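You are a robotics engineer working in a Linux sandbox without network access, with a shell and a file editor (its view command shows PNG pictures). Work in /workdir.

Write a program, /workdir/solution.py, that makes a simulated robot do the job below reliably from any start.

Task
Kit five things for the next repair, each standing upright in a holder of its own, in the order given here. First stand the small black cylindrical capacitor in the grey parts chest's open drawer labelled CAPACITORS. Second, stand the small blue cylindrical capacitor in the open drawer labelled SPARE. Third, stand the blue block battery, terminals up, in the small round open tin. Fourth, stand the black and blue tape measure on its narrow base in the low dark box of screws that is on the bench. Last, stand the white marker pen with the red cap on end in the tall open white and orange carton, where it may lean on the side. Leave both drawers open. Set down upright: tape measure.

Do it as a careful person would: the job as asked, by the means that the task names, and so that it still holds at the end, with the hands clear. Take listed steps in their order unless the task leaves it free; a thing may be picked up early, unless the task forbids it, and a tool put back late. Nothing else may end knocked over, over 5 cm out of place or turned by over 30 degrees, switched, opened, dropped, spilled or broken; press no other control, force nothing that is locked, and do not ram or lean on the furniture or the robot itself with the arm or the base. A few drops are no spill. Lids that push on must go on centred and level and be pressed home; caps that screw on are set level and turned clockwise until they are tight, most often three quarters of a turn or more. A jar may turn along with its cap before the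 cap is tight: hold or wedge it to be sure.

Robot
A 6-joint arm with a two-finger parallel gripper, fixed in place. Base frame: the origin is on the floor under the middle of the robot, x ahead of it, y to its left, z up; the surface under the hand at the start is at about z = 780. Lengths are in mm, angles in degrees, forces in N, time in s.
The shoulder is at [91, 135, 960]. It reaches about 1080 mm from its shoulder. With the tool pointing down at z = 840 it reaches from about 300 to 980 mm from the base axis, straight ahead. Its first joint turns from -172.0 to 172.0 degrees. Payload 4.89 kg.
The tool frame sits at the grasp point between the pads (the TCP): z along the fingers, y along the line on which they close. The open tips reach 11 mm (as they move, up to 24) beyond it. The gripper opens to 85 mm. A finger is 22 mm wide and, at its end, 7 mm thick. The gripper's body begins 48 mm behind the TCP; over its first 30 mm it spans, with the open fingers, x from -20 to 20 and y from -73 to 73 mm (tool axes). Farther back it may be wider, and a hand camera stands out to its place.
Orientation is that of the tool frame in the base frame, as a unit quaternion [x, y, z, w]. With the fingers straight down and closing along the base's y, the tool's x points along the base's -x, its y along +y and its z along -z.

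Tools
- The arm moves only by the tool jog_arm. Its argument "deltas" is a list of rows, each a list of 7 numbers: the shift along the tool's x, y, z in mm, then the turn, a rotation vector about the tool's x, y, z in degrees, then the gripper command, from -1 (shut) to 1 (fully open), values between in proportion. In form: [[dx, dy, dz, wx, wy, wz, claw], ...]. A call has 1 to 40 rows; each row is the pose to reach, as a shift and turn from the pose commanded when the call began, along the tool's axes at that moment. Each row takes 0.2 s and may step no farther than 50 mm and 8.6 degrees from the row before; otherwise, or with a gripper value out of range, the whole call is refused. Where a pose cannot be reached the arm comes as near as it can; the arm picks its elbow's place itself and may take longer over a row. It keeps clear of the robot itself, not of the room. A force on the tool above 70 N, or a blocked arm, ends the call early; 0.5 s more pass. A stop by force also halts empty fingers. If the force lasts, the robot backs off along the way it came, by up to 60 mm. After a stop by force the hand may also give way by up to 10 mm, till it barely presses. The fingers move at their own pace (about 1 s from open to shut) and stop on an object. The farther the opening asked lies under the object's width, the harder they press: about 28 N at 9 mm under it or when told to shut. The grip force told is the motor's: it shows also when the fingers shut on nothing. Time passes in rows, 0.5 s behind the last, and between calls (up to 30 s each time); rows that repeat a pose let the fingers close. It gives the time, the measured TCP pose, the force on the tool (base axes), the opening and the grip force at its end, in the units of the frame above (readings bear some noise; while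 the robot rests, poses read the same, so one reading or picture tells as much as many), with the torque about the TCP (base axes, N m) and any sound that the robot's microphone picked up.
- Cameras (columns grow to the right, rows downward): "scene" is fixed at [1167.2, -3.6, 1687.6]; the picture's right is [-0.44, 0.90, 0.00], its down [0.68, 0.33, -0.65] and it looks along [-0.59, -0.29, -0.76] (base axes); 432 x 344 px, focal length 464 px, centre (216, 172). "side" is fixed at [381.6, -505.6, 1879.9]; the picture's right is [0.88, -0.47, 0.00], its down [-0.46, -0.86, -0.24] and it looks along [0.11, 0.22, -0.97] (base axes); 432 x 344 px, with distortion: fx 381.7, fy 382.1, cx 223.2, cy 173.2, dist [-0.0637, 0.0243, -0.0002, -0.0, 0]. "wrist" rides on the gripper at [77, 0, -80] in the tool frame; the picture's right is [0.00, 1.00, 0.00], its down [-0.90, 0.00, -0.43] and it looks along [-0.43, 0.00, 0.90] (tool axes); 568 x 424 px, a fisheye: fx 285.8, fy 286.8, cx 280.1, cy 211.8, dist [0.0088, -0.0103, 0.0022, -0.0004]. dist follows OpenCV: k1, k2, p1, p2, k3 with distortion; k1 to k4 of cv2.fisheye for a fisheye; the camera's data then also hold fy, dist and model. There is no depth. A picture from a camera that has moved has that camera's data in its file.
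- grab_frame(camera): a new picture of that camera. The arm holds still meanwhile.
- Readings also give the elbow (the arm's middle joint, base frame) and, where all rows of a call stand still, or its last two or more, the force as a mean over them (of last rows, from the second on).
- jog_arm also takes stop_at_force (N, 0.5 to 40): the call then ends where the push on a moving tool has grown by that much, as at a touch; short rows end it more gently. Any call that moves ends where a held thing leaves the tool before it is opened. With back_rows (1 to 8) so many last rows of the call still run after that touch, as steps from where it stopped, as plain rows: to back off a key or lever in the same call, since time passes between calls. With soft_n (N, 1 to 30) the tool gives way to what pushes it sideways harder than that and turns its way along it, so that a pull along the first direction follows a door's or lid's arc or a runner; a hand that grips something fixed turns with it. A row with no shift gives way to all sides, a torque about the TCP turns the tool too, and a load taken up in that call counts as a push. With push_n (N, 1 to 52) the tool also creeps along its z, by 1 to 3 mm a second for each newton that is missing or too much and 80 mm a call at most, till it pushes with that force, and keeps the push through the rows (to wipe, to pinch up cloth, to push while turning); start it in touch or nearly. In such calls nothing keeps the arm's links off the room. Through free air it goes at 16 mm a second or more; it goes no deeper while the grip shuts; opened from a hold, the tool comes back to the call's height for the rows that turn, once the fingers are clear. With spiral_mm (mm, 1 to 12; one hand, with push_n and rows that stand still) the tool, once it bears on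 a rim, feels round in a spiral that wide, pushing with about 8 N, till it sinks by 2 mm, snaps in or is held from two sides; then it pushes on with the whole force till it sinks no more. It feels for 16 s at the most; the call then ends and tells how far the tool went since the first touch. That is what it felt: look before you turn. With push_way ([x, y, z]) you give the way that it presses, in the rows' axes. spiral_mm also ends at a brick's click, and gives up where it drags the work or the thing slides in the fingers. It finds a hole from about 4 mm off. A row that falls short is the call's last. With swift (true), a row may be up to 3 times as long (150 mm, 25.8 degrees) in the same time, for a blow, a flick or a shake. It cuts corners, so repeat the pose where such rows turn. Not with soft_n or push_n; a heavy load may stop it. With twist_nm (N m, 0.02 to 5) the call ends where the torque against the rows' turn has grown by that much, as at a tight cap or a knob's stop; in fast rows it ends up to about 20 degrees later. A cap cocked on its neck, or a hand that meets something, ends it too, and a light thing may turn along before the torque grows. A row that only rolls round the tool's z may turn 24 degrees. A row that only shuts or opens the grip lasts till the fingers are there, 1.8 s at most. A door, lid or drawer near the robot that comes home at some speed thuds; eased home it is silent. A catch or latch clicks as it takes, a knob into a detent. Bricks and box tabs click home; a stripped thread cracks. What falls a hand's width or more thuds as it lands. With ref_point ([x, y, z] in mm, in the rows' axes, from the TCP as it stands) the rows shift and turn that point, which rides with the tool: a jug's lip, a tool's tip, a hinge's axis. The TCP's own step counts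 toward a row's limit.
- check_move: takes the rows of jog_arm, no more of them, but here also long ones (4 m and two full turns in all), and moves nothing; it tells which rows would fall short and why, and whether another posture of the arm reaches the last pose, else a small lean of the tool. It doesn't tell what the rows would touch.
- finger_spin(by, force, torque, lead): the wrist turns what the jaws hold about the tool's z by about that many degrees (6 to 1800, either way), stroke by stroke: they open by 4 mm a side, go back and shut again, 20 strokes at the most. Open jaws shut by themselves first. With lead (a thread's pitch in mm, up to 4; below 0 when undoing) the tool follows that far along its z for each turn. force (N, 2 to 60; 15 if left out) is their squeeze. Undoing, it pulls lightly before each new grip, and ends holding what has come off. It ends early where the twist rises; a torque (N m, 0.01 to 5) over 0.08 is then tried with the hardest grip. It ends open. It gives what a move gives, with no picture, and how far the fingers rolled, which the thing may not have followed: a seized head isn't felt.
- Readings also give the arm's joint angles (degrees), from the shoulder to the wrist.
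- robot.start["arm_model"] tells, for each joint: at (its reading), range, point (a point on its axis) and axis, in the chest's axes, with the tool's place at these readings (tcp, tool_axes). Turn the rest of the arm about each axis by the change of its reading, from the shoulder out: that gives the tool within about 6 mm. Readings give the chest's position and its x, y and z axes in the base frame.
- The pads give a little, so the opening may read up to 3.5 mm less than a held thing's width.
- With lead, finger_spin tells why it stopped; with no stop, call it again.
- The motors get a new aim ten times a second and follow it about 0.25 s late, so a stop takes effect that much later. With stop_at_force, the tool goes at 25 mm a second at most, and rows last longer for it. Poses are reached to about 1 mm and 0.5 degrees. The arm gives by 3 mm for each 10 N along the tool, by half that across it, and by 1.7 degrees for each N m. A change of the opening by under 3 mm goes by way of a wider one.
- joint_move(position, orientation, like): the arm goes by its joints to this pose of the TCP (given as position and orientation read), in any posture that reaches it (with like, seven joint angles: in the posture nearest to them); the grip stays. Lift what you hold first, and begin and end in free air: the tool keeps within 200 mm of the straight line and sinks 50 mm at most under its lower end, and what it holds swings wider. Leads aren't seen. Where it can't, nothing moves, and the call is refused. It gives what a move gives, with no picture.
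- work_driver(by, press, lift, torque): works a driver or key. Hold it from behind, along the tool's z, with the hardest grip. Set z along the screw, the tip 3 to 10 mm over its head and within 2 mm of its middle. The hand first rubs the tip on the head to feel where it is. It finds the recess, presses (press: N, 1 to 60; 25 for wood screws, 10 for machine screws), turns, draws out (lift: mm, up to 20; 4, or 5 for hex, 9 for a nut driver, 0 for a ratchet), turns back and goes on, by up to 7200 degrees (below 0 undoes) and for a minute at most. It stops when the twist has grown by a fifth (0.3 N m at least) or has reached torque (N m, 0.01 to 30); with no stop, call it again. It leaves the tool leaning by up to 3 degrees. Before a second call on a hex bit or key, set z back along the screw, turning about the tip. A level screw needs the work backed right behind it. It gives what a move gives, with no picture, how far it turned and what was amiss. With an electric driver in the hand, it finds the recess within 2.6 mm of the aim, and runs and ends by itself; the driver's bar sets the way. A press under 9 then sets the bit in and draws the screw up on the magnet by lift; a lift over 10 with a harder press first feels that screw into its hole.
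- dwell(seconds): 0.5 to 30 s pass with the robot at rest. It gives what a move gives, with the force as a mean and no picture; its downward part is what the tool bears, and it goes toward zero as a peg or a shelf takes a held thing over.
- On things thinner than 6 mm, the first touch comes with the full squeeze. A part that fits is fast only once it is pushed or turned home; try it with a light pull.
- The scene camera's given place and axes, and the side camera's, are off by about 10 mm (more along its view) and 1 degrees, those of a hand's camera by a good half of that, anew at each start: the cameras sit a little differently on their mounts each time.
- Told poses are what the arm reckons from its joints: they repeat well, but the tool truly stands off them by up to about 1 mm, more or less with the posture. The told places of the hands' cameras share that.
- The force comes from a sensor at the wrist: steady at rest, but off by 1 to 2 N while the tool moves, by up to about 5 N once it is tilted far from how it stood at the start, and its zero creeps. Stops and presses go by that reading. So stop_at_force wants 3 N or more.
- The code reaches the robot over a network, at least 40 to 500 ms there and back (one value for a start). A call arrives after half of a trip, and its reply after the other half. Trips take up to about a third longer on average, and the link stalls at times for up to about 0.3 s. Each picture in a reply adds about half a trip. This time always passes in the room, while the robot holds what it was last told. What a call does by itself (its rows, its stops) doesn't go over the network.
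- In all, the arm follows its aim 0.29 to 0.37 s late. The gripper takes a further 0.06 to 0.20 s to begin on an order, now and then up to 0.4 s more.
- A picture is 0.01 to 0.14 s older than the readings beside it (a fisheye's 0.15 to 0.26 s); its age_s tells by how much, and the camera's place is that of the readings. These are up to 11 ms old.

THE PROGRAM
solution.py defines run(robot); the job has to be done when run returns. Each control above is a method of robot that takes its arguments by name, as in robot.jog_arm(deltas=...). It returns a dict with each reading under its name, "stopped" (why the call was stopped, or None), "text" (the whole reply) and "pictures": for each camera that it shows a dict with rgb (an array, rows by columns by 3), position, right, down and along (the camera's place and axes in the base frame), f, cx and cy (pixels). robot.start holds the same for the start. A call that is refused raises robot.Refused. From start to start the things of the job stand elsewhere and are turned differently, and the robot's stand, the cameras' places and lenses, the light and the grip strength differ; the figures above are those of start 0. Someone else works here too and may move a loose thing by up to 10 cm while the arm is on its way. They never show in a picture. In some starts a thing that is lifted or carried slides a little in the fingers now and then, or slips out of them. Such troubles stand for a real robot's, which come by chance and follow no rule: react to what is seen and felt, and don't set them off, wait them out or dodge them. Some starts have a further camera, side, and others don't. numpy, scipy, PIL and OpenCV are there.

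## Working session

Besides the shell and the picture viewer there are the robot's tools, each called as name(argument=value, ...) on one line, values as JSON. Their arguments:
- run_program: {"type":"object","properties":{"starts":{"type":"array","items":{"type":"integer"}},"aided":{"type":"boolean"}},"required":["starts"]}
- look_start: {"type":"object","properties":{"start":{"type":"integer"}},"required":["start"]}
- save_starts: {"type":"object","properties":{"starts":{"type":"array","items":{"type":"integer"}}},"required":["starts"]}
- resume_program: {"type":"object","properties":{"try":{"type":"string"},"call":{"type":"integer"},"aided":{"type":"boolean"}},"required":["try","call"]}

Start 0 reads:
time_s: 0.0
position: [591.8, 16.1, 1179.3]
orientation: [0.0, 1.0, -0.001, 0.0]
ft_force: [0.0, 0.0, 0.0]
wrist_torque: [0.0, 0.0, 0.0]
opening: 85.2
grasp_force: 0.1
joint angles: [-12.8, 3.3, 0.0, 81.3, 84.6, 90.0, -12.8]
elbow: [85.1, 0.9, 1384.1]
chest position: [-0.2, -0.3, 959.9]
chest axes: [[1.0, 0.0002, 0.0], [-0.0002, 1.0, 0.0], [0.0, 0.0, 1.0]]
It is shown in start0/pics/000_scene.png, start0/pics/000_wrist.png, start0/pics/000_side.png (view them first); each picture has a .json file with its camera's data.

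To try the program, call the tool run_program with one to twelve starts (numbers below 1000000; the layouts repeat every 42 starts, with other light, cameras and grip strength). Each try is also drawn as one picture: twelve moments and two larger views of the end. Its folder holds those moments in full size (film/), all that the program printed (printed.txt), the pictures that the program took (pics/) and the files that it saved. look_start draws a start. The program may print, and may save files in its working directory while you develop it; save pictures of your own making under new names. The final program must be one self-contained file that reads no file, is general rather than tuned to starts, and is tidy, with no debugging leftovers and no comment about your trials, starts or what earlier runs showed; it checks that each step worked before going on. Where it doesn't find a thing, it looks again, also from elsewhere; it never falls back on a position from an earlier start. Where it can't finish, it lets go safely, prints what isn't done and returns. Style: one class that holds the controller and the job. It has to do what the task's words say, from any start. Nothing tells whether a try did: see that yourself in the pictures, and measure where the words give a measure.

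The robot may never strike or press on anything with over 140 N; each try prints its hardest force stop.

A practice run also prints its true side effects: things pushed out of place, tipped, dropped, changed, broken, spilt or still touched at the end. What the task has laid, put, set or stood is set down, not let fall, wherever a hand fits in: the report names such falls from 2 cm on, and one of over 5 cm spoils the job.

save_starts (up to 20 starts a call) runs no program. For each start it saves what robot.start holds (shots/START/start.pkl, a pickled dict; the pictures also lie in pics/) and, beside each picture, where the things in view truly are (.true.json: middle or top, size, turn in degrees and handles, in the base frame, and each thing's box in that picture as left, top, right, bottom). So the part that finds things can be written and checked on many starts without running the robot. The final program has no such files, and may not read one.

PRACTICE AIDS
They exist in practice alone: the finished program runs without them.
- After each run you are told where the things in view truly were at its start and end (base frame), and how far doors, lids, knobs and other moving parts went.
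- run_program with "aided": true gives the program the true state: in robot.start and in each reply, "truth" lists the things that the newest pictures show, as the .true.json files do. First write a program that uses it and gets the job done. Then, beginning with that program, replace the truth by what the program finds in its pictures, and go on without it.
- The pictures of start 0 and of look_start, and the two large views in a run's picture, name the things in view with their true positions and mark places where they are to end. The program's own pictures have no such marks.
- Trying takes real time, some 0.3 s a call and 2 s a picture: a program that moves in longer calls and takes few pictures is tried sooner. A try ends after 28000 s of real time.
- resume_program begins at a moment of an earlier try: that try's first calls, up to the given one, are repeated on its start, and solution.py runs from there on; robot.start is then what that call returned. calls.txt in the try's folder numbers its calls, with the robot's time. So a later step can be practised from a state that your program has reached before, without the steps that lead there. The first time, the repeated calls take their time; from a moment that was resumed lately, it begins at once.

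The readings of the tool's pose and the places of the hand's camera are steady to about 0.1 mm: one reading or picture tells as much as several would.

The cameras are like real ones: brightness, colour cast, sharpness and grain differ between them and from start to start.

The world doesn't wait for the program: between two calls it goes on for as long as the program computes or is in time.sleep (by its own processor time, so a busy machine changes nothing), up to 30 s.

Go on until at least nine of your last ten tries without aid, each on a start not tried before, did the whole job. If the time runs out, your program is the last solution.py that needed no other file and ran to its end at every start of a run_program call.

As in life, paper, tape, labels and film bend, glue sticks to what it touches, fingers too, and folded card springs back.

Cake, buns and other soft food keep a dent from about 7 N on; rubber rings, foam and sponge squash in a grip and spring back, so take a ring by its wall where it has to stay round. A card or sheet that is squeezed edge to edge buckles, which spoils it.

```bash
cd /workdir; ls -laR . | head -50; cat start0/pics/*.json; nproc; free -g; python3 -c "import cv2, numpy, scipy, sys; print(cv2.__version__, numpy.__version__, scipy.__version__, sys.version)"; pip list 2>/dev/null
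```

```text
.:
total 16
drwxr-xr-x  4 agent agent 4096 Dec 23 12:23 .
drwxr-xr-x 22 root  root  4096 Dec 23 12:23 ..
drwxr-xr-x  2 agent agent 4096 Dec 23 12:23 pics
drwxr-xr-x  3 agent agent 4096 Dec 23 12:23 start0

./pics:
total 8
drwxr-xr-x 2 agent agent 4096 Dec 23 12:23 .
drwxr-xr-x 4 agent agent 4096 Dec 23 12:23 ..

./start0:
total 12
drwxr-xr-x 3 agent agent 4096 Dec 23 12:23 .
drwxr-xr-x 4 agent agent 4096 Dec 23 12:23 ..
drwxr-xr-x 2 agent agent 4096 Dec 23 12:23 pics

./start0/pics:
total 832
drwxr-xr-x 2 agent agent   4096 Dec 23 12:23 .
drwxr-xr-x 3 agent agent   4096 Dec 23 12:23 ..
-rw-r--r-- 1 agent agent    191 Jan  1  1970 000_scene.json
-rw-r--r-- 1 agent agent 234133 Jan  1  1970 000_scene.png
-rw-r--r-- 1 agent agent    274 Jan  1  1970 000_side.json
-rw-r--r-- 1 agent agent 224476 Jan  1  1970 000_side.png
-rw-r--r-- 1 agent agent    268 Jan  1  1970 000_wrist.json
-rw-r--r-- 1 agent agent 364785 Jan  1  1970 000_wrist.png
{"position": [1167.2, -3.6, 1687.6], "right": [-0.441, 0.8975, 0.0], "down": [0.6798, 0.334, -0.653], "along": [-0.586, -0.288, -0.7574], "f": 464.5, "cx": 216.0, "cy": 172.0, "age_s": 0.116}{"position": [381.6, -505.6, 1879.9], "right": [0.8827, -0.4699, 0.0], "down": [-0.4557, -0.8561, -0.2436], "along": [0.1145, 0.2151, -0.9699], "f": 381.7, "cx": 223.2, "cy": 173.2, "fy": 382.1, "dist": [-0.0637, 0.0243, -0.0002, -0.0, 0], "model": "radial", "age_s": 0.122}{"position": [515.1, 16.5, 1258.7], "right": [-0.0006, 1.0, -0.0011], "down": [0.902, 0.001, 0.4316], "along": [0.4316, -0.0007, -0.902], "f": 285.8, "cx": 280.1, "cy": 211.8, "fy": 286.8, "dist": [0.0088, -0.0103, 0.0022, -0.0004], "model": "fisheye", "age_s": 0.214}2
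               total        used        free      shared  buff/cache   available
Mem:               3           0           3           0           0           3
Swap:              0           0           0
4.12.0 2.3.5 1.16.1 3.13.15 (main, Aug  5 2026, 12:25:43) [GCC 15.3.0]
```

View /workdir/start0/pics/000_scene.png

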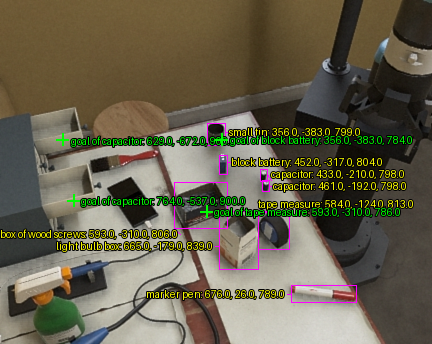

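View /workdir/start0/pics/000_wrist.png

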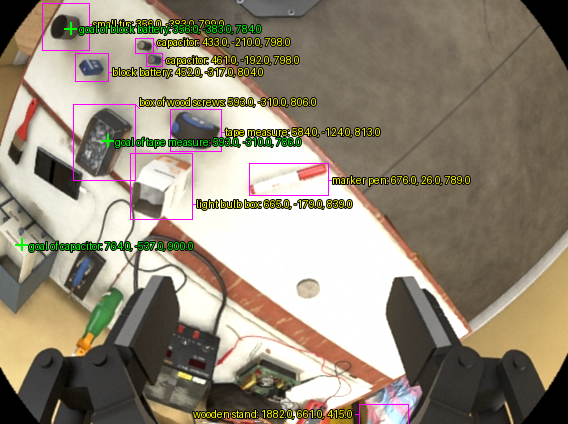

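View /workdir/start0/pics/000_side.png

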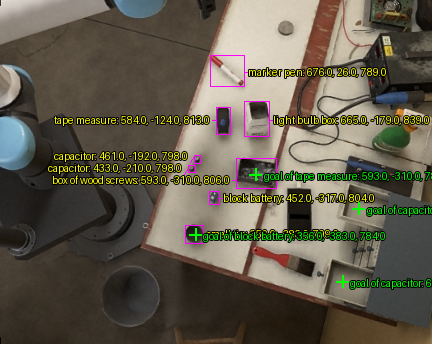

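save_starts(starts=[0,1,2,3,4,5,6,7,8,9,10,11,12,13,14,15,16,17,18,19])

```text
shots/0: start.pkl, pics/000_scene.true.json, pics/000_wrist.true.json, pics/000_side.true.json
shots/1: start.pkl, pics/000_scene.true.json, pics/000_wrist.true.json, pics/000_side.true.json
shots/2: start.pkl, pics/000_scene.true.json, pics/000_wrist.true.json, pics/000_side.true.json
shots/3: start.pkl, pics/000_scene.true.json, pics/000_wrist.true.json, pics/000_side.true.json
shots/4: start.pkl, pics/000_scene.true.json, pics/000_wrist.true.json, pics/000_side.true.json
shots/5: start.pkl, pics/000_scene.true.json, pics/000_wrist.true.json, pics/000_side.true.json
shots/6: start.pkl, pics/000_scene.true.json, pics/000_wrist.true.json, pics/000_side.true.json
shots/7: start.pkl, pics/000_scene.true.json, pics/000_wrist.true.json, pics/000_side.true.json
shots/8: start.pkl, pics/000_scene.true.json, pics/000_wrist.true.json, pics/000_side.true.json
shots/9: start.pkl, pics/000_scene.true.json, pics/000_wrist.true.json, pics/000_side.true.json
shots/10: start.pkl, pics/000_scene.true.json, pics/000_wrist.true.json, pics/000_side.true.json
shots/11: start.pkl, pics/000_scene.true.json, pics/000_wrist.true.json, pics/000_side.true.json
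shots/12: start.pkl, pics/000_scene.true.json, pics/000_wrist.true.json, pics/000_side.true.json
shots/13: start.pkl, pics/000_scene.true.json, pics/000_wrist.true.json, pics/000_side.true.json
shots/14: start.pkl, pics/000_scene.true.json, pics/000_wrist.true.json, pics/000_side.true.json
shots/15: start.pkl, pics/000_scene.true.json, pics/000_wrist.true.json, pics/000_side.true.json
shots/16: start.pkl, pics/000_scene.true.json, pics/000_wrist.true.json, pics/000_side.true.json
shots/17: start.pkl, pics/000_scene.true.json, pics/000_wrist.true.json, pics/000_side.true.json
shots/18: start.pkl, pics/000_scene.true.json, pics/000_wrist.true.json, pics/000_side.true.json
shots/19: start.pkl, pics/000_scene.true.json, pics/000_wrist.true.json, pics/000_side.true.json
```

```bash
cd /workdir; ls -la shots/0 shots/0/pics; cat shots/0/pics/000_scene.true.json; echo; cat shots/0/pics/000_wrist.true.json; echo; python3 -c "
import pickle
d=pickle.load(open('shots/0/start.pkl','rb'))
for k,v in d.items():
    if k=='pictures':
        for c,p in v.items(): print(c,{a:(b if a!='rgb' else b.shape) for a,b in p.items()})
    else: print(k,repr(v))
"
```

```text
shots/0:
total 1592
drwxr-xr-x  3 agent agent    4096 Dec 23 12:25 .
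drwxr-xr-x 22 agent agent    4096 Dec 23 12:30 ..
drwxr-xr-x  2 agent agent    4096 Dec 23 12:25 pics
-rw-r--r--  1 agent agent 1617417 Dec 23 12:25 start.pkl

shots/0/pics:
total 820
drwxr-xr-x 2 agent agent   4096 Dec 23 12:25 .
drwxr-xr-x 3 agent agent   4096 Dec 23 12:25 ..
-rw-r--r-- 1 agent agent    191 Jan  1  1970 000_scene.json
-rw-r--r-- 1 agent agent 227046 Jan  1  1970 000_scene.png
-rw-r--r-- 1 agent agent   1741 Jan  1  1970 000_scene.true.json
-rw-r--r-- 1 agent agent    274 Jan  1  1970 000_side.json
-rw-r--r-- 1 agent agent 214203 Jan  1  1970 000_side.png
-rw-r--r-- 1 agent agent   1739 Jan  1  1970 000_side.true.json
-rw-r--r-- 1 agent agent    268 Jan  1  1970 000_wrist.json
-rw-r--r-- 1 agent agent 357138 Jan  1  1970 000_wrist.png
-rw-r--r-- 1 agent agent   1757 Jan  1  1970 000_wrist.true.json
{"time_s": 0.0, "things": [{"name": "capacitor", "centre": [433.0, -210.0, 798.0], "size": [16.0, 16.0, 36.0], "yaw": -118.0, "tilt": 0, "foot_top_z": [780.0, 816.0], "box": [260, 169, 267, 181]}, {"name": "capacitors drawer", "top": [764.0, -537.0, 900.0], "size": [76.0, 96.0], "yaw": -135.0}, {"name": "capacitor", "centre": [461.0, -192.0, 798.0], "size": [16.0, 16.0, 36.0], "yaw": 45.0, "tilt": 0, "foot_top_z": [780.0, 816.0], "box": [262, 180, 269, 191]}, {"name": "spare drawer", "top": [629.0, -672.0, 900.0], "size": [76.0, 96.0], "yaw": -135.0}, {"name": "block battery", "centre": [452.0, -317.0, 804.0], "size": [26.0, 18.0, 48.0], "yaw": -149.0, "tilt": 0, "foot_top_z": [780.0, 828.0], "box": [219, 155, 227, 174]}, {"name": "small tin", "centre": [356.0, -383.0, 799.0], "size": [48.0, 48.0, 38.0], "yaw": -104.0, "tilt": 0, "foot_top_z": [780.0, 818.0], "box": [207, 123, 225, 145]}, {"name": "tape measure", "centre": [584.0, -124.0, 813.0], "size": [72.0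, 32.0, 67.0], "yaw": -118.0, "tilt": 1, "foot_top_z": [780.0, 847.0], "box": [258, 212, 289, 249]}, {"name": "box of wood screws", "centre": [593.0, -310.0, 806.0], "size": [112.0, 72.0, 52.0], "yaw": -38.0, "tilt": 0, "foot_top_z": [780.0, 832.0], "box": [174, 182, 227, 228]}, {"name": "marker pen", "centre": [676.0, 26.0, 789.0], "size": [135.0, 20.0, 18.0], "yaw": 108.0, "tilt": 0, "foot_top_z": [780.0, 798.0], "box": [291, 285, 356, 302]}, {"name": "light bulb box", "centre": [665.0, -179.0, 839.0], "size": [62.0, 62.0, 118.0], "yaw": 69.0, "tilt": 0, "foot_top_z": [780.0, 898.0], "box": [219, 211, 258, 269]}, {"name": "wooden stand", "centre": [1882.0, 661.0, 415.0], "size": [520.0, 140.0, 830.0], "yaw": -76.0, "tilt": 0, "foot_top_z": [0.0, 830.0]}]}
{"time_s": 0.0, "things": [{"name": "capacitor", "centre": [433.0, -210.0, 798.0], "size": [16.0, 16.0, 36.0], "yaw": -118.0, "tilt": 0, "foot_top_z": [780.0, 816.0], "box": [135, 38, 153, 53]}, {"name": "capacitors drawer", "top": [764.0, -537.0, 900.0], "size": [76.0, 96.0], "yaw": -135.0}, {"name": "capacitor", "centre": [461.0, -192.0, 798.0], "size": [16.0, 16.0, 36.0], "yaw": 45.0, "tilt": 0, "foot_top_z": [780.0, 816.0], "box": [146, 53, 162, 66]}, {"name": "spare drawer", "top": [629.0, -672.0, 900.0], "size": [76.0, 96.0], "yaw": -135.0}, {"name": "block battery", "centre": [452.0, -317.0, 804.0], "size": [26.0, 18.0, 48.0], "yaw": -149.0, "tilt": 0, "foot_top_z": [780.0, 828.0], "box": [75, 53, 108, 81]}, {"name": "small tin", "centre": [356.0, -383.0, 799.0], "size": [48.0, 48.0, 38.0], "yaw": -104.0, "tilt": 0, "foot_top_z": [780.0, 818.0], "box": [42, 3, 89, 50]}, {"name": "tape measure", "centre": [584.0, -124.0, 813.0], "size": [72.0, 32.0, 67.0], "yaw": -118.0, "tilt": 1, "foot_top_z": [780.0, 847.0],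 "box": [170, 109, 221, 151]}, {"name": "box of wood screws", "centre": [593.0, -310.0, 806.0], "size": [112.0, 72.0, 52.0], "yaw": -38.0, "tilt": 0, "foot_top_z": [780.0, 832.0], "box": [73, 104, 135, 180]}, {"name": "marker pen", "centre": [676.0, 26.0, 789.0], "size": [135.0, 20.0, 18.0], "yaw": 108.0, "tilt": 0, "foot_top_z": [780.0, 798.0], "box": [249, 163, 328, 195]}, {"name": "light bulb box", "centre": [665.0, -179.0, 839.0], "size": [62.0, 62.0, 118.0], "yaw": 69.0, "tilt": 0, "foot_top_z": [780.0, 898.0], "box": [130, 153, 192, 219]}, {"name": "wooden stand", "centre": [1882.0, 661.0, 415.0], "size": [520.0, 140.0, 830.0], "yaw": -76.0, "tilt": 0, "foot_top_z": [0.0, 830.0], "box": [359, 404, 408, 451]}]}
stopped None
text 'time_s: 0.0\nposition: [591.8, 16.1, 1179.3]\norientation: [0.0, 1.0, -0.001, 0.0]\nft_force: [0.0, 0.0, 0.0]\nwrist_torque: [0.0, 0.0, 0.0]\nopening: 85.2\ngrasp_force: 0.1\njoint angles: [-12.8, 3.3, 0.0, 81.3, 84.6, 90.0, -12.8]\nelbow: [85.1, 0.9, 1384.1]\nchest position: [-0.2, -0.3, 959.9]\nchest axes: [[1.0, 0.0002, 0.0], [-0.0002, 1.0, 0.0], [0.0, 0.0, 1.0]]'
time_s 0.0
position [591.8, 16.1, 1179.3]
orientation [0.0, 1.0, -0.001, 0.0]
ft_force [0.0, 0.0, 0.0]
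wrist_torque [0.0, 0.0, 0.0]
opening 85.2
grasp_force 0.1
joint angles [-12.8, 3.3, 0.0, 81.3, 84.6, 90.0, -12.8]
elbow [85.1, 0.9, 1384.1]
chest position [-0.2, -0.3, 959.9]
chest axes [[1.0, 0.0002, 0.0], [-0.0002, 1.0, 0.0], [0.0, 0.0, 1.0]]
scene {'position': array([1167.2,   -3.6, 1687.6]), 'right': array([-0.441 ,  0.8975,  0.    ]), 'down': array([ 0.6798,  0.334 , -0.653 ]), 'along': array([-0.586 , -0.288 , -0.7574]), 'f': 464.5, 'cx': 216.0, 'cy': 172.0, 'age_s': 0.116, 'rgb': (344, 432, 3)}
wrist {'position': array([ 515.1,   16.5, 1258.7]), 'right': array([-6.0e-04,  1.0e+00, -1.1e-03]), 'down': array([0.902 , 0.001 , 0.4316]), 'along': array([ 4.316e-01, -7.000e-04, -9.020e-01]), 'f': 285.8, 'cx': 280.1, 'cy': 211.8, 'fy': 286.8, 'dist': array([ 0.0088, -0.0103,  0.0022, -0.0004]), 'model': 'fisheye', 'age_s': 0.214, 'rgb': (424, 568, 3)}
side {'position': array([ 381.6, -505.6, 1879.9]), 'right': array([ 0.8827, -0.4699,  0.    ]), 'down': array([-0.4557, -0.8561, -0.2436]), 'along': array([ 0.1145,  0.2151, -0.9699]), 'f': 381.7, 'cx': 223.2, 'cy': 173.2, 'fy': 382.1, 'dist': array([-0.0637,  0.0243, -0.0002, -0.    ,  0.    ]), 'model': 'radial', 'age_s': 0.122, 'rgb': (344, 432, 3)}
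arm_model {'at': [-12.84, 3.31, 0.0, 81.29, 84.63, 90.05, -12.84], 'range': [[-170.0, 170.0], [-95.0, 112.0], [0.0, 0.0], [2.0, 164.0], [-66.0, 273.0], [-170.0, 170.0], [-175.0, 175.0]], 'point': [[60.0, 0.0, 0.0], [90.7, 134.5, 0.0], [90.7, 134.5, 0.0], [85.5, 1.4, 424.3], [466.0, -85.4, 461.2], [494.2, 38.4, 461.2], [591.7, 16.1, 361.2]], 'axis': [[0.0, 0.0, 1.0], [0.2223, 0.975, 0.0], [0.0, 0.0, 0.0], [0.2223, 0.975, 0.0], [-0.2223, -0.975, 0.0], [-0.975, 0.2223, -0.0005], [0.0003, -0.0009, -1.0]], 'slides': [False, False, False, False, False, False, False], 'tcp': [591.8, 16.0, 219.2], 'tool_axes': [[-1.0, 0.0001, -0.0003], [0.0001, 1.0, -0.0009], [0.0003, -0.0009, -1.0]]}
```

save_starts(starts=[20,21,22,23,24,25,26,27,28,29,30,31,32,33,34,35,36,37,38,39])

```text
shots/20: start.pkl, pics/000_scene.true.json, pics/000_wrist.true.json, pics/000_side.true.json
shots/21: start.pkl, pics/000_scene.true.json, pics/000_wrist.true.json, pics/000_side.true.json
shots/22: start.pkl, pics/000_scene.true.json, pics/000_wrist.true.json, pics/000_side.true.json
shots/23: start.pkl, pics/000_scene.true.json, pics/000_wrist.true.json, pics/000_side.true.json
shots/24: start.pkl, pics/000_scene.true.json, pics/000_wrist.true.json, pics/000_side.true.json
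shots/25: start.pkl, pics/000_scene.true.json, pics/000_wrist.true.json, pics/000_side.true.json
shots/26: start.pkl, pics/000_scene.true.json, pics/000_wrist.true.json, pics/000_side.true.json
shots/27: start.pkl, pics/000_scene.true.json, pics/000_wrist.true.json, pics/000_side.true.json
shots/28: start.pkl, pics/000_scene.true.json, pics/000_wrist.true.json, pics/000_side.true.json
shots/29: start.pkl, pics/000_scene.true.json, pics/000_wrist.true.json, pics/000_side.true.json
shots/30: start.pkl, pics/000_scene.true.json, pics/000_wrist.true.json, pics/000_side.true.json
shots/31: start.pkl, pics/000_scene.true.json, pics/000_wrist.true.json, pics/000_side.true.json
shots/32: start.pkl, pics/000_scene.true.json, pics/000_wrist.true.json, pics/000_side.true.json
shots/33: start.pkl, pics/000_scene.true.json, pics/000_wrist.true.json, pics/000_side.true.json
shots/34: start.pkl, pics/000_scene.true.json, pics/000_wrist.true.json, pics/000_side.true.json
shots/35: start.pkl, pics/000_scene.true.json, pics/000_wrist.true.json, pics/000_side.true.json
shots/36: start.pkl, pics/000_scene.true.json, pics/000_wrist.true.json, pics/000_side.true.json
shots/37: start.pkl, pics/000_scene.true.json, pics/000_wrist.true.json, pics/000_side.true.json
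shots/38: start.pkl, pics/000_scene.true.json, pics/000_wrist.true.json, pics/000_side.true.json
shots/39: start.pkl, pics/000_scene.true.json, pics/000_wrist.true.json, pics/000_side.true.json
```

```bash
cd /workdir; cat > tab.py <<'E'
import json,pickle,glob,sys
for s in range(42):
    try: d=pickle.load(open(f'shots/{s}/start.pkl','rb'))
    except: continue
    th={}
    for c in ['scene','wrist','side']:
        try: t=json.load(open(f'shots/{s}/pics/000_{c}.true.json'))
        except: continue
        for i,x in enumerate(t['things']):
            th[(x['name'],tuple(x.get('centre',x.get('top'))))]=x
    print('==',s,d['position'],d['orientation'],d['chest position'],list(d['pictures']),d['pictures']['scene']['position'], d['joint angles'])
    for k,x in th.items():
        print('   ',x['name'],x.get('centre',x.get('top')),x['size'],x['yaw'],x.get('tilt'),x.get('foot_top_z'))
E
python3 tab.py | head -150
```

```text
== 0 [591.8, 16.1, 1179.3] [0.0, 1.0, -0.001, 0.0] [-0.2, -0.3, 959.9] ['scene', 'wrist', 'side'] [1167.2   -3.6 1687.6] [-12.8, 3.3, 0.0, 81.3, 84.6, 90.0, -12.8]
    capacitor [433.0, -210.0, 798.0] [16.0, 16.0, 36.0] -118.0 0 [780.0, 816.0]
    capacitors drawer [764.0, -537.0, 900.0] [76.0, 96.0] -135.0 None None
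    capacitor [461.0, -192.0, 798.0] [16.0, 16.0, 36.0] 45.0 0 [780.0, 816.0]
    spare drawer [629.0, -672.0, 900.0] [76.0, 96.0] -135.0 None None
    block battery [452.0, -317.0, 804.0] [26.0, 18.0, 48.0] -149.0 0 [780.0, 828.0]
    small tin [356.0, -383.0, 799.0] [48.0, 48.0, 38.0] -104.0 0 [780.0, 818.0]
    tape measure [584.0, -124.0, 813.0] [72.0, 32.0, 67.0] -118.0 1 [780.0, 847.0]
    box of wood screws [593.0, -310.0, 806.0] [112.0, 72.0, 52.0] -38.0 0 [780.0, 832.0]
    marker pen [676.0, 26.0, 789.0] [135.0, 20.0, 18.0] 108.0 0 [780.0, 798.0]
    light bulb box [665.0, -179.0, 839.0] [62.0, 62.0, 118.0] 69.0 0 [780.0, 898.0]
    wooden stand [1882.0, 661.0, 415.0] [520.0, 140.0, 830.0] -76.0 0 [0.0, 830.0]
== 1 [374.3, -416.5, 1164.8] [0.0, 1.0, 0.0, 0.0] [-0.0, -0.2, 959.8] ['scene', 'wrist', 'side'] [ 984.5  294.3 1806. ] [-67.8, 1.8, 0.0, 85.0, 86.8, 90.0, -67.8]
    capacitor [420.0, -96.0, 798.0] [16.0, 16.0, 36.0] -75.0 0 [780.0, 816.0]
    capacitors drawer [658.0, -572.0, 900.0] [76.0, 96.0] -135.0 None None
    capacitor [388.0, -229.0, 798.0] [16.0, 16.0, 36.0] -136.0 0 [780.0, 816.0]
    spare drawer [523.0, -707.0, 900.0] [76.0, 96.0] -135.0 None None
    block battery [292.0, -235.0, 804.0] [26.0, 18.0, 48.0] 161.0 0 [780.0, 828.0]
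    small tin [380.0, -349.0, 799.0] [48.0, 48.0, 38.0] 57.0 0 [780.0, 818.0]
    tape measure [720.0, 2.0, 813.0] [72.0, 32.0, 67.0] 176.0 1 [780.0, 847.0]
    box of wood screws [532.0, -214.0, 806.0] [112.0, 72.0, 52.0] -45.0 0 [780.0, 832.0]
    marker pen [731.0, 161.0, 789.0] [135.0, 20.0, 18.0] 1.0 0 [780.0, 798.0]
    light bulb box [685.0, -142.0, 839.0] [62.0, 62.0, 118.0] 44.0 0 [780.0, 898.0]
    wooden stand [1775.0, 626.0, 415.0] [520.0, 140.0, 830.0] -76.0 0 [0.0, 830.0]Traceback (most recent call last):
  File "/workdir/tab.py", line 13, in <module>
    print('   ',x['name'],x.get('centre',x.get('top')),x['size'],x['yaw'],x.get('tilt'),x.get('foot_top_z'))
                                                       ~^^^^^^^^
KeyError: 'size'
```

```bash
cd /workdir; mkdir -p v; cat > mont.py <<'E'
import cv2,numpy as np,sys
def mont(files,out,cols,scale=1.0):
    ims=[]
    for f in files:
        im=cv2.imread(f)
        if im is None: continue
        im=cv2.resize(im,None,fx=scale,fy=scale,interpolation=cv2.INTER_CUBIC if scale>1 else cv2.INTER_AREA)
        cv2.putText(im,f[-28:],(4,14),0,0.45,(0,255,255),1)
        ims.append(im)
    h=max(i.shape[0] for i in ims);w=max(i.shape[1] for i in ims)
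    rows=(len(ims)+cols-1)//cols
    M=np.zeros((rows*h,cols*w,3),np.uint8)
    for k,i in enumerate(ims):
        M[k//cols*h:k//cols*h+i.shape[0],k%cols*w:k%cols*w+i.shape[1]]=i
    cv2.imwrite(out,M)
if __name__=='__main__':
    mont(sys.argv[4:],sys.argv[1],int(sys.argv[2]),float(sys.argv[3]))
E
python3 mont.py v/a.png 4 1 shots/{0..11}/pics/000_scene.png; python3 mont.py v/b.png 3 1 shots/{0..8}/pics/000_wrist.png
```

```text
(no output)
```

View /workdir/v/a.png

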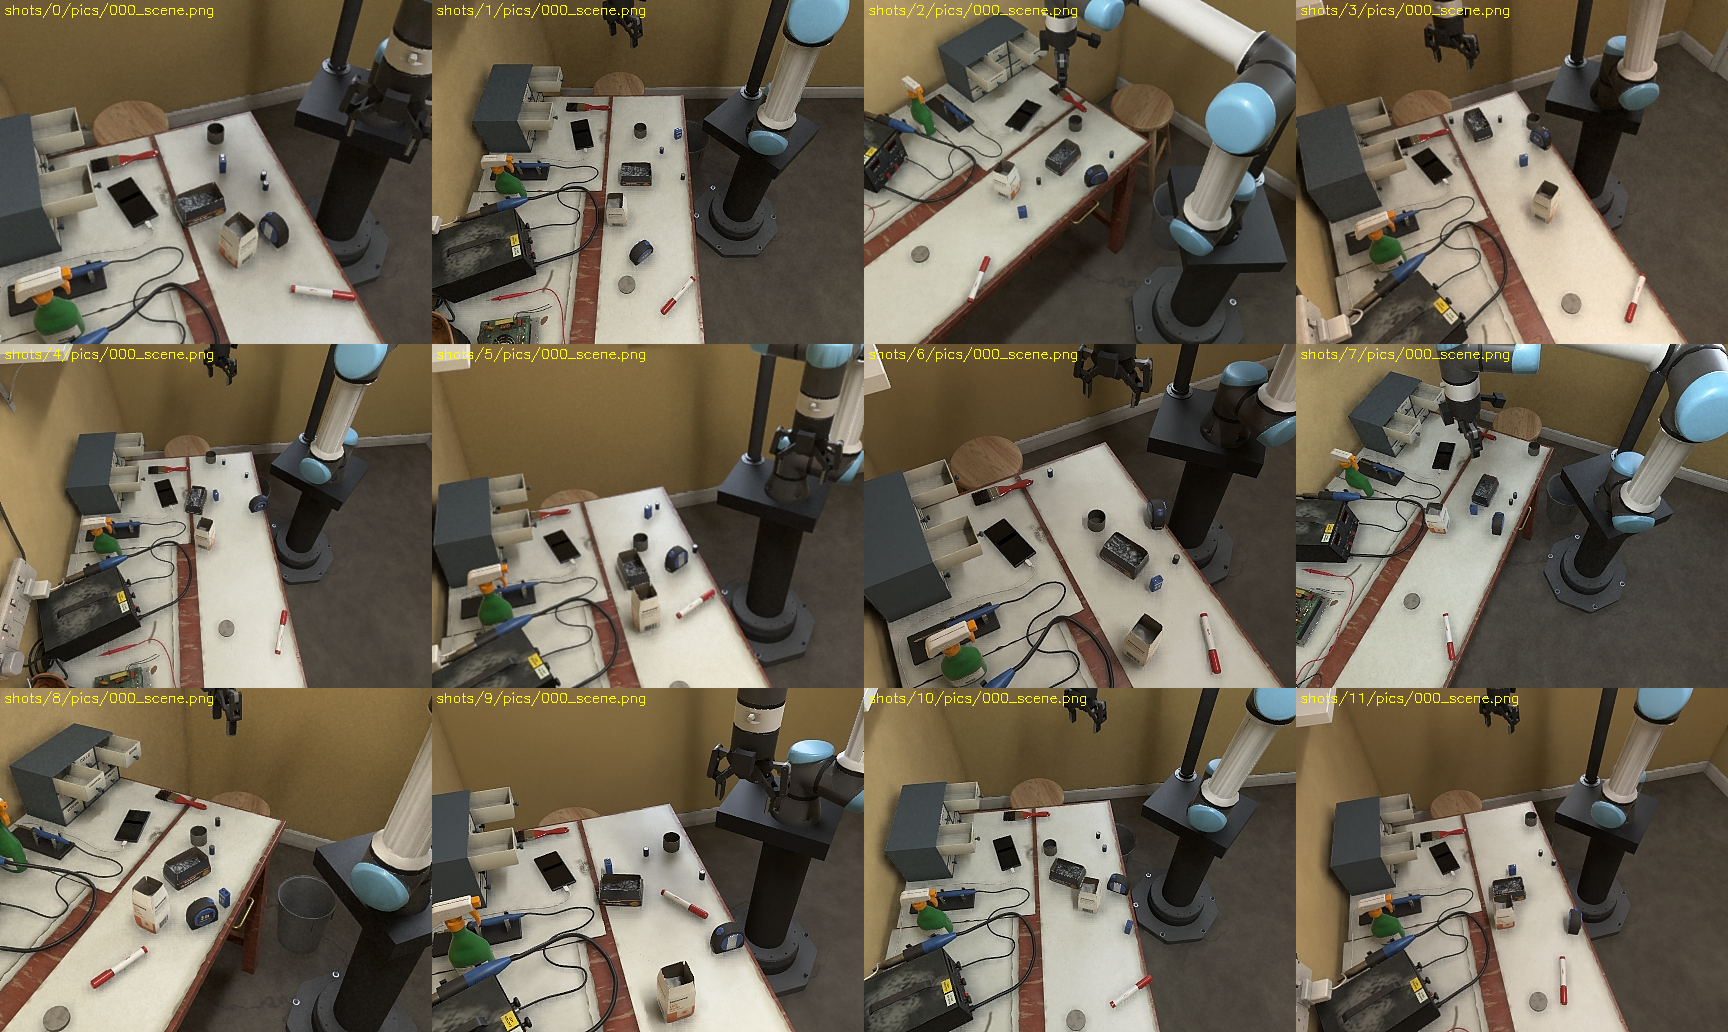

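View /workdir/v/b.png

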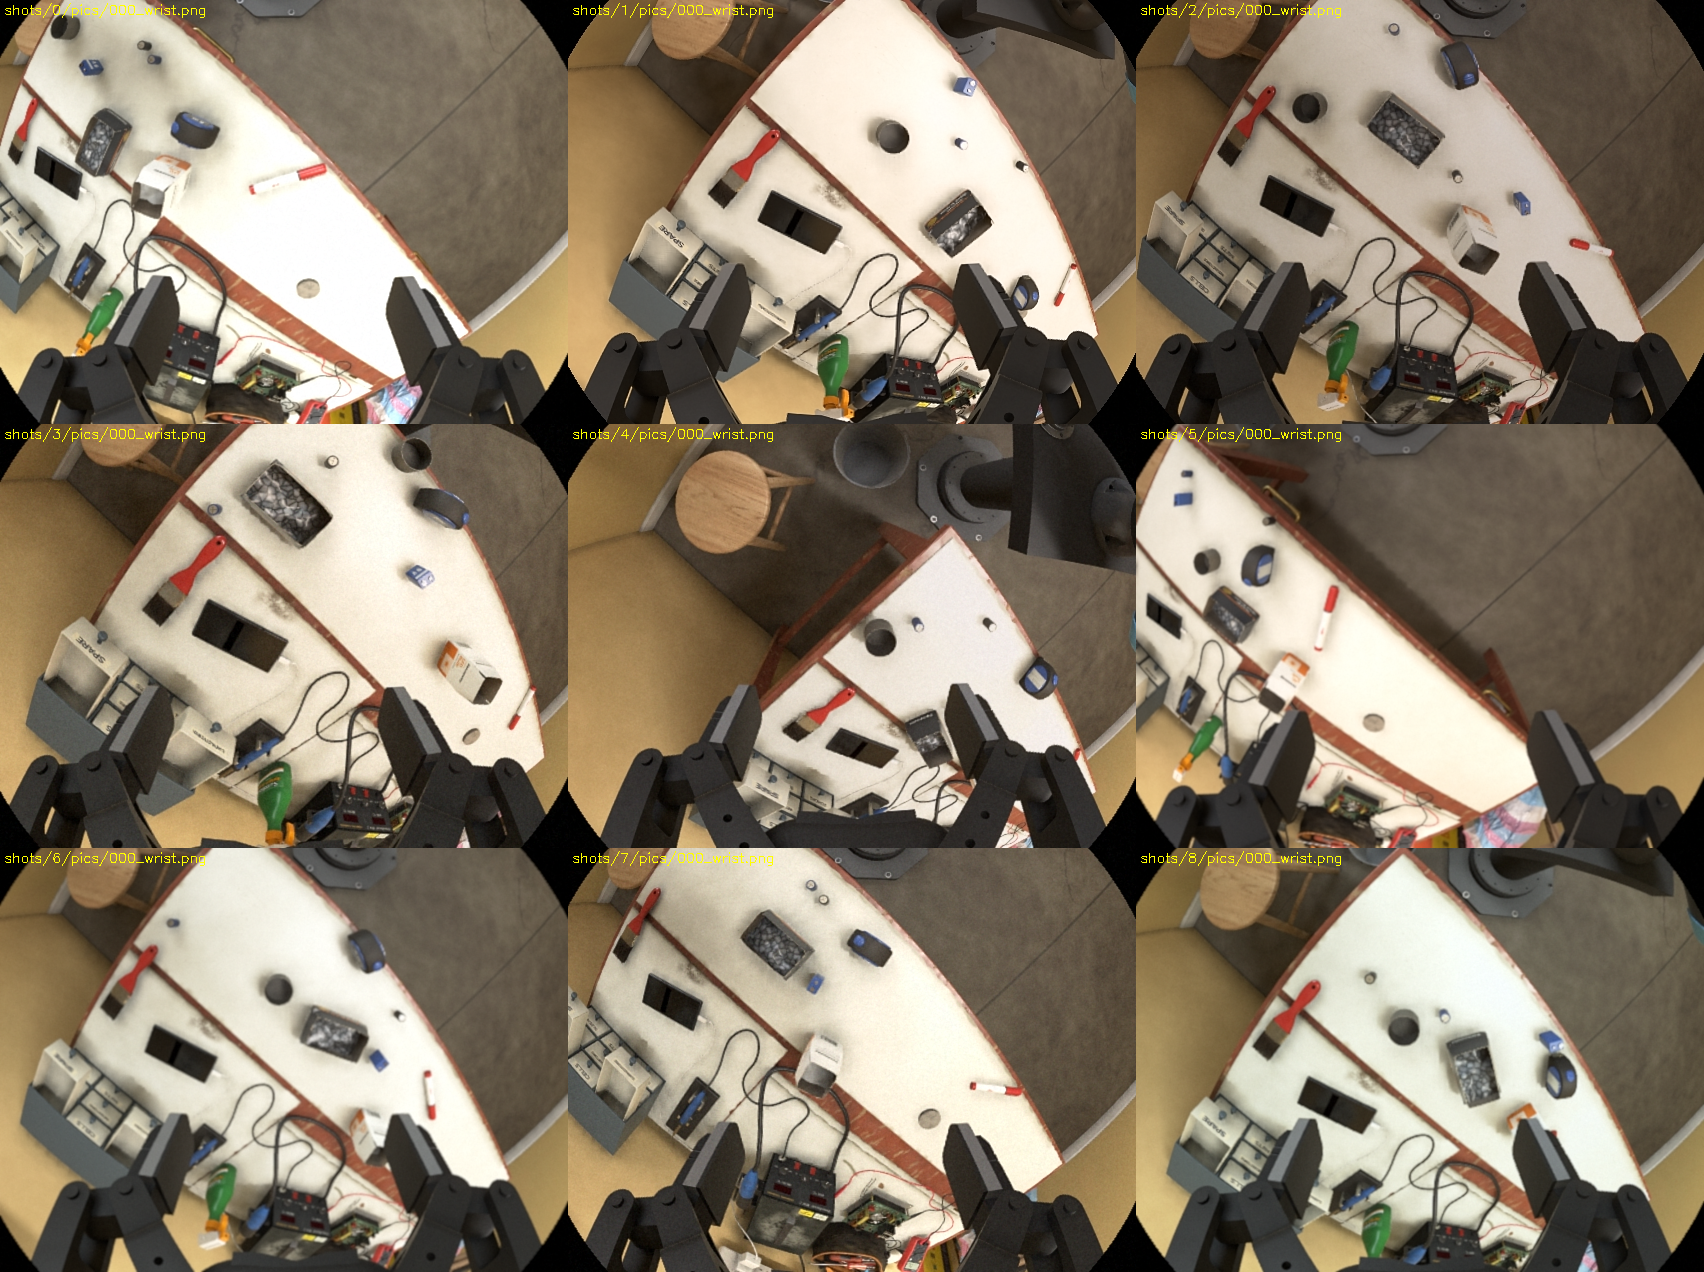

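```bash
cd /workdir; cat > tab.py <<'E'
import json,pickle,glob,sys,numpy as np
def truth(s):
    th={}
    for c in ['scene','wrist','side']:
        try: t=json.load(open(f'shots/{s}/pics/000_{c}.true.json'))
        except: continue
        for i,x in enumerate(t['things']):
            th[(x['name'],tuple(x.get('centre',x.get('top',[0]))))]=x
    return list(th.values())
if __name__=='__main__':
  other=set()
  for s in range(42):
    try: d=pickle.load(open(f'shots/{s}/start.pkl','rb'))
    except: continue
    T=truth(s)
    w=d['pictures']['wrist']
    from scipy.spatial.transform import Rotation as R
    Rt=R.from_quat(d['orientation']).as_matrix()
    print('==',s,d['position'],d['orientation'],len(d['pictures']),np.round(Rt.T@(w['position']-d['position']),1),np.round(Rt.T@w['along'],3),w['f'],w['rgb'].shape, d['chest position'])
    line=''
    for x in T:
        if x['name'] in ('capacitors drawer','spare drawer'): line+=f" {x['name'][:3]}{x['top']} {x['yaw']} {x['size']}"
        elif x['name'] not in ('capacitor','block battery','small tin','tape measure','box of wood screws','marker pen','light bulb box'): other.add(x['name']); last=x
    print(line)
  print(other)
E
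python3 tab.py; cat shots/1/pics/000_wrist.true.json | python3 -m json.tool --compact | tail -c 900
```

```text
== 0 [591.8, 16.1, 1179.3] [0.0, 1.0, -0.001, 0.0] 3 [ 76.7   0.2 -79.4] [-0.432  0.001  0.902] 285.8 (424, 568, 3) [-0.2, -0.3, 959.9]
 cap[764.0, -537.0, 900.0] -135.0 [76.0, 96.0] spa[629.0, -672.0, 900.0] -135.0 [76.0, 96.0]
== 1 [374.3, -416.5, 1164.8] [0.0, 1.0, 0.0, 0.0] 3 [ 77.1  -0.3 -79.2] [-0.43  -0.003  0.903] 285.8 (424, 568, 3) [-0.0, -0.2, 959.8]
,830.0],"box":[462,395,514,432]},{"name":"capacitors drawer","centre":[669.0,-583.0,913.0],"handles":[[611.0,-525.0,914.0]],"moves":"slides","axis":[-0.71,0.71,0.0],"now":105.0,"shut_open":[0.0,105.0],"box":[163,283,231,361]},{"name":"spare drawer","centre":[534.0,-718.0,913.0],"handles":[[476.0,-660.0,914.0]],"moves":"slides","axis":[-0.71,0.71,0.0],"now":105.0,"shut_open":[0.0,105.0],"box":[57,207,140,301]},{"name":"mobile phone","centre":[541.0,-505.0,784.0],"size":[70.0,9.0,145.0],"yaw":150.0,"tilt":90,"foot_top_z":[780.0,789.0],"box":[190,190,275,254]},{"name":"paint brush","centre":[435.0,-597.0,787.0],"size":[176.0,41.0,13.0],"yaw":-47.0,"tilt":0,"foot_top_z":[780.0,793.0],"handles":[[400.0,-560.0,786.0]],"box":[140,128,213,209]},{"name":"charging plug","centre":[581.0,-436.0,784.0],"size":[11.0,6.0,26.0],"yaw":150.0,"tilt":90,"foot_top_z":[781.0,788.0],"box":[266,239,276,248]}]}Traceback (most recent call last):
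  File "/workdir/tab.py", line 22, in <module>
    if x['name'] in ('capacitors drawer','spare drawer'): line+=f" {x['name'][:3]}{x['top']} {x['yaw']} {x['size']}"
                                                                                   ~^^^^^^^
KeyError: 'top'
```

```bash
cd /workdir; sed -i "s/if x\['name'\] in ('capacitors drawer','spare drawer'): line+=.*/if x['name'] in ('capacitors drawer','spare drawer'): line+=f\" {x['name'][:3]}{x.get('top')} {x.get('yaw')} {x.get('now','')}\"/" tab.py; python3 tab.py
```

```text
== 0 [591.8, 16.1, 1179.3] [0.0, 1.0, -0.001, 0.0] 3 [ 76.7   0.2 -79.4] [-0.432  0.001  0.902] 285.8 (424, 568, 3) [-0.2, -0.3, 959.9]
 cap[764.0, -537.0, 900.0] -135.0  spa[629.0, -672.0, 900.0] -135.0 
== 1 [374.3, -416.5, 1164.8] [0.0, 1.0, 0.0, 0.0] 3 [ 77.1  -0.3 -79.2] [-0.43  -0.003  0.903] 285.8 (424, 568, 3) [-0.0, -0.2, 959.8]
 cap[658.0, -572.0, 900.0] -135.0  spa[523.0, -707.0, 900.0] -135.0  capNone None 105.0 spaNone None 105.0
== 2 [504.0, -244.9, 1175.3] [-0.001, 1.0, 0.0, -0.001] 3 [ 76.8  -0.2 -79.4] [-0.43   0.     0.903] 285.8 (424, 568, 3) [0.1, 0.0, 959.9]
 cap[764.0, -537.0, 900.0] -135.0  spa[629.0, -672.0, 900.0] -135.0 
== 3 [449.9, -408.4, 1117.7] [0.0, 1.0, 0.0, 0.0] 3 [ 76.8   0.2 -79.2] [-0.432 -0.002  0.902] 285.8 (424, 568, 3) [-0.1, -0.1, 959.9]
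 cap[693.0, -537.0, 900.0] -135.0  spa[559.0, -672.0, 900.0] -135.0  capNone None 105.0 spaNone None 105.0
== 4 [190.4, -494.9, 1110.3] [0.0, 1.0, -0.001, 0.0] 3 [ 76.8  -0.4 -79.4] [-0.429 -0.001  0.903] 285.8 (424, 568, 3) [0.1, 0.1, 960.0]
 cap[693.0, -537.0, 900.0] -135.0  spa[559.0, -672.0, 900.0] -135.0 
== 5 [550.6, 103.9, 1203.5] [0.0, 1.0, 0.0, 0.0] 3 [ 77.1   0.6 -79.2] [-0.43   0.     0.903] 285.8 (424, 568, 3) [-0.2, -0.1, 960.0]
 cap[764.0, -608.0, 900.0] -135.0  spa[629.0, -743.0, 900.0] -135.0 
== 6 [494.6, -263.6, 1196.9] [0.0, 1.0, 0.0, 0.0] 3 [ 76.7  -0.2 -79.4] [-0.431  0.002  0.903] 285.8 (424, 568, 3) [0.0, -0.1, 960.0]
 cap[764.0, -537.0, 900.0] -135.0  spa[629.0, -672.0, 900.0] -135.0 
== 7 [550.0, -108.8, 1205.4] [0.0, 1.0, 0.0, 0.0] 3 [ 77.4   0.2 -79.2] [-0.431 -0.001  0.902] 285.8 (424, 568, 3) [0.0, -0.2, 960.0]
 cap[693.0, -537.0, 900.0] -135.0  spa[559.0, -672.0, 900.0] -135.0 
== 8 [384.9, -357.6, 1135.4] [0.0, 1.0, 0.0, 0.0] 3 [ 76.9   0.5 -79.4] [-0.429  0.001  0.903] 285.8 (424, 568, 3) [-0.0, -0.0, 960.0]
 cap[729.0, -572.0, 900.0] -135.0  spa[594.0, -707.0, 900.0] -135.0 
== 9 [560.0, -30.6, 1140.3] [0.0, 1.0, -0.001, 0.0] 3 [ 77.4  -0.1 -79.6] [-0.431  0.002  0.902] 285.8 (424, 568, 3) [-0.0, 0.0, 960.1]
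 cap[729.0, -572.0, 900.0] -135.0  spa[594.0, -707.0, 900.0] -135.0 
== 10 [291.0, -399.1, 1136.7] [0.0, 1.0, 0.0, 0.001] 3 [ 75.9  -0.1 -77.1] [-0.429  0.001  0.903] 285.8 (424, 568, 3) [0.1, -0.0, 960.0]
 cap[764.0, -537.0, 900.0] -135.0  spa[629.0, -672.0, 900.0] -135.0 
== 11 [198.3, -448.7, 1121.7] [0.0, 1.0, -0.001, 0.0] 3 [ 77.2   0.  -79.2] [-0.43  -0.     0.903] 285.8 (424, 568, 3) [-0.0, 0.0, 960.1]
 cap[693.0, -537.0, 900.0] -135.0  spa[559.0, -672.0, 900.0] -135.0 
== 12 [515.3, -261.2, 1114.3] [0.0, 1.0, 0.0, 0.0] 3 [ 77.2   0.2 -79.3] [-0.43   0.001  0.903] 285.8 (424, 568, 3) [0.1, 0.1, 960.0]
 cap[729.0, -572.0, 900.0] -135.0  spa[594.0, -707.0, 900.0] -135.0  capNone None 105.0
== 13 [393.0, -349.7, 1199.4] [-0.001, 1.0, 0.001, 0.0] 3 [ 77.2   0.4 -79.4] [-0.43  -0.     0.903] 285.8 (424, 568, 3) [0.1, -0.1, 960.0]
 cap[764.0, -608.0, 900.0] -135.0  spa[629.0, -743.0, 900.0] -135.0 
== 14 [561.2, 12.9, 1160.7] [-0.002, 1.0, -0.001, 0.002] 3 [ 76.4   0.  -79.6] [-0.429  0.     0.903] 285.8 (424, 568, 3) [0.1, -0.0, 960.0]
 cap[729.0, -572.0, 900.0] -135.0  spa[594.0, -707.0, 900.0] -135.0 
== 15 [520.2, 77.8, 1200.3] [0.0, 1.0, 0.0, 0.0] 3 [ 77.5  -0.1 -79.4] [-0.432  0.001  0.902] 285.8 (424, 568, 3) [0.1, -0.1, 959.9]
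 cap[799.0, -572.0, 900.0] -135.0  spa[665.0, -707.0, 900.0] -135.0 
== 16 [574.6, -75.1, 1184.4] [0.0, 1.0, 0.0, 0.0] 3 [ 76.6  -0.2 -79.5] [-0.429 -0.     0.903] 285.8 (424, 568, 3) [0.2, -0.1, 959.9]
 cap[729.0, -502.0, 900.0] -135.0  spa[594.0, -637.0, 900.0] -135.0 
== 17 [312.0, -393.7, 1110.9] [0.0, 1.0, 0.0, 0.0] 3 [ 77.3   0.2 -79.6] [-0.43  -0.002  0.903] 285.8 (424, 568, 3) [-0.0, -0.0, 960.2]
 cap[764.0, -537.0, 900.0] -135.0  spa[629.0, -672.0, 900.0] -135.0 
== 18 [407.6, -389.2, 1155.3] [0.0, 1.0, 0.0, 0.0] 3 [ 77.    0.7 -79.3] [-0.43  -0.001  0.903] 285.8 (424, 568, 3) [-0.2, 0.0, 959.8]
 cap[729.0, -572.0, 900.0] -135.0  spa[594.0, -707.0, 900.0] -135.0 
== 19 [433.7, 114.2, 1208.4] [0.0, 1.0, 0.0, 0.0] 3 [ 76.9  -0.3 -79.4] [-0.43  -0.001  0.903] 285.8 (424, 568, 3) [-0.1, -0.0, 959.9]
 cap[693.0, -537.0, 900.0] -135.0  spa[559.0, -672.0, 900.0] -135.0 
== 20 [507.4, 119.8, 1189.3] [0.0, 1.0, 0.001, 0.0] 3 [ 76.7   0.4 -78.4] [-0.43  -0.002  0.903] 285.8 (424, 568, 3) [-0.0, 0.1, 960.0]
 cap[693.0, -608.0, 900.0] -135.0  spa[559.0, -743.0, 900.0] -135.0 
== 21 [490.7, 55.5, 1162.8] [0.0, 1.0, 0.0, 0.0] 3 [ 76.8   0.3 -79.5] [-0.431  0.     0.902] 285.8 (424, 568, 3) [0.0, 0.1, 960.0]
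 cap[729.0, -572.0, 900.0] -135.0  spa[594.0, -707.0, 900.0] -135.0 
== 22 [501.7, -62.5, 1211.4] [0.0, 1.0, 0.0, 0.0] 3 [ 77.3  -0.1 -79.4] [-0.43   0.002  0.903] 285.8 (424, 568, 3) [0.0, 0.1, 960.0]
 cap[729.0, -572.0, 900.0] -135.0  spa[594.0, -707.0, 900.0] -135.0 
== 23 [486.2, -121.3, 1212.0] [0.0, 1.0, 0.0, 0.0] 3 [ 76.8   0.2 -79.4] [-0.432  0.001  0.902] 285.8 (424, 568, 3) [-0.1, 0.1, 960.0]
 cap[693.0, -608.0, 900.0] -135.0  spa[559.0, -743.0, 900.0] -135.0 
== 24 [475.9, -92.4, 1214.6] [0.0, 1.0, -0.001, 0.001] 3 [ 76.6  -0.7 -79.3] [-0.43   0.001  0.903] 285.8 (424, 568, 3) [-0.1, -0.1, 960.1]
 cap[729.0, -572.0, 900.0] -135.0  spa[594.0, -707.0, 900.0] -135.0 
== 25 [275.1, -348.9, 1206.3] [0.0, 1.0, -0.001, 0.001] 3 [ 77.   -0.3 -79.8] [-0.43   0.002  0.903] 285.8 (424, 568, 3) [-0.1, 0.2, 960.0]
 cap[693.0, -537.0, 900.0] -135.0  spa[559.0, -672.0, 900.0] -135.0 
== 26 [181.3, -486.5, 1163.9] [0.0, 1.0, -0.001, 0.0] 3 [ 77.2   0.1 -79.7] [-0.431  0.002  0.902] 285.8 (424, 568, 3) [0.1, -0.0, 960.0]
 cap[729.0, -643.0, 900.0] -135.0  spa[594.0, -778.0, 900.0] -135.0 
== 27 [415.5, 126.4, 1201.0] [0.0, 1.0, 0.0, 0.0] 3 [ 77.3   0.  -79.2] [-0.431 -0.001  0.902] 285.8 (424, 568, 3) [0.0, 0.0, 960.0]
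 cap[729.0, -572.0, 900.0] -135.0  spa[594.0, -707.0, 900.0] -135.0 
== 28 [516.4, -217.9, 1201.2] [0.0, 1.0, 0.0, 0.0] 3 [ 76.6  -0.5 -79.7] [-0.431 -0.     0.902] 285.8 (424, 568, 3) [-0.0, -0.1, 960.0]
 cap[729.0, -572.0, 900.0] -135.0  spa[594.0, -707.0, 900.0] -135.0 
== 29 [479.1, -64.1, 1206.7] [0.0, 1.0, 0.0, 0.0] 3 [ 77.5   0.4 -79.1] [-0.429  0.     0.903] 285.8 (424, 568, 3) [0.1, 0.0, 959.9]
 cap[693.0, -608.0, 900.0] -135.0  spa[559.0, -743.0, 900.0] -135.0 
== 30 [409.0, -260.3, 1113.8] [0.0, 1.0, 0.0, 0.0] 3 [ 76.6   0.  -79.5] [-0.431 -0.     0.903] 285.8 (424, 568, 3) [0.1, -0.0, 960.0]
 cap[658.0, -572.0, 900.0] -135.0  spa[523.0, -707.0, 900.0] -135.0 
== 31 [505.0, 103.1, 1157.2] [0.001, 1.0, 0.0, 0.002] 3 [ 77.4   0.  -79.4] [-0.43   0.001  0.903] 285.8 (424, 568, 3) [-0.0, -0.2, 960.0]
 cap[693.0, -537.0, 900.0] -135.0  spa[559.0, -672.0, 900.0] -135.0 
== 32 [509.2, -136.1, 1191.3] [0.0, 1.0, -0.001, 0.001] 3 [ 76.7   0.4 -79.1] [-0.429 -0.     0.903] 285.8 (424, 568, 3) [0.2, -0.1, 960.0]
 cap[799.0, -572.0, 900.0] -135.0  spa[665.0, -707.0, 900.0] -135.0 
== 33 [529.3, -184.6, 1178.8] [0.0, 1.0, 0.0, 0.0] 3 [ 76.8   0.5 -79.5] [-0.431  0.001  0.903] 285.8 (424, 568, 3) [-0.0, 0.2, 960.0]
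 cap[764.0, -608.0, 900.0] -135.0  spa[629.0, -743.0, 900.0] -135.0 
== 34 [370.6, -235.4, 1148.8] [0.0, 1.0, 0.0, 0.0] 3 [ 76.8   0.3 -79.2] [-0.43  -0.001  0.903] 285.8 (424, 568, 3) [-0.1, -0.1, 959.9]
 cap[693.0, -537.0, 900.0] -135.0  spa[559.0, -672.0, 900.0] -135.0 
== 35 [558.4, -49.0, 1214.8] [0.0, 1.0, 0.0, 0.0] 3 [ 76.6   0.  -79.5] [-0.43   0.002  0.903] 285.8 (424, 568, 3) [0.2, -0.1, 960.1]
 cap[729.0, -572.0, 900.0] -135.0  spa[594.0, -707.0, 900.0] -135.0 
== 36 [492.2, 202.0, 1185.8] [0.0, 1.0, 0.0, 0.0] 3 [ 77.4   0.  -79.1] [-0.431 -0.002  0.902] 285.8 (424, 568, 3) [0.1, -0.1, 960.0]
 cap[764.0, -537.0, 900.0] -135.0  spa[629.0, -672.0, 900.0] -135.0 
== 37 [577.3, -151.5, 1173.0] [0.0, 1.0, 0.0, 0.0] 3 [ 76.8  -0.4 -79.4] [-0.43   0.001  0.903] 285.8 (424, 568, 3) [0.0, -0.2, 960.0]
 cap[729.0, -572.0, 900.0] -135.0  spa[594.0, -707.0, 900.0] -135.0 
== 38 [409.1, -229.8, 1153.3] [0.0, 1.0, 0.0, 0.0] 3 [ 77.6  -0.1 -79.1] [-0.432  0.     0.902] 285.8 (424, 568, 3) [-0.1, -0.1, 960.0]
 cap[729.0, -572.0, 900.0] -135.0  spa[594.0, -707.0, 900.0] -135.0 
== 39 [348.6, -277.5, 1193.6] [0.0, 1.0, -0.001, 0.0] 3 [ 77.2   0.1 -79.4] [-0.43  -0.001  0.903] 285.8 (424, 568, 3) [-0.1, -0.0, 959.8]
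 cap[764.0, -608.0, 900.0] -135.0  spa[629.0, -743.0, 900.0] -135.0 
{'charging plug', 'iron cord', 'mobile phone', 'wooden stand', 'paint brush'}
```

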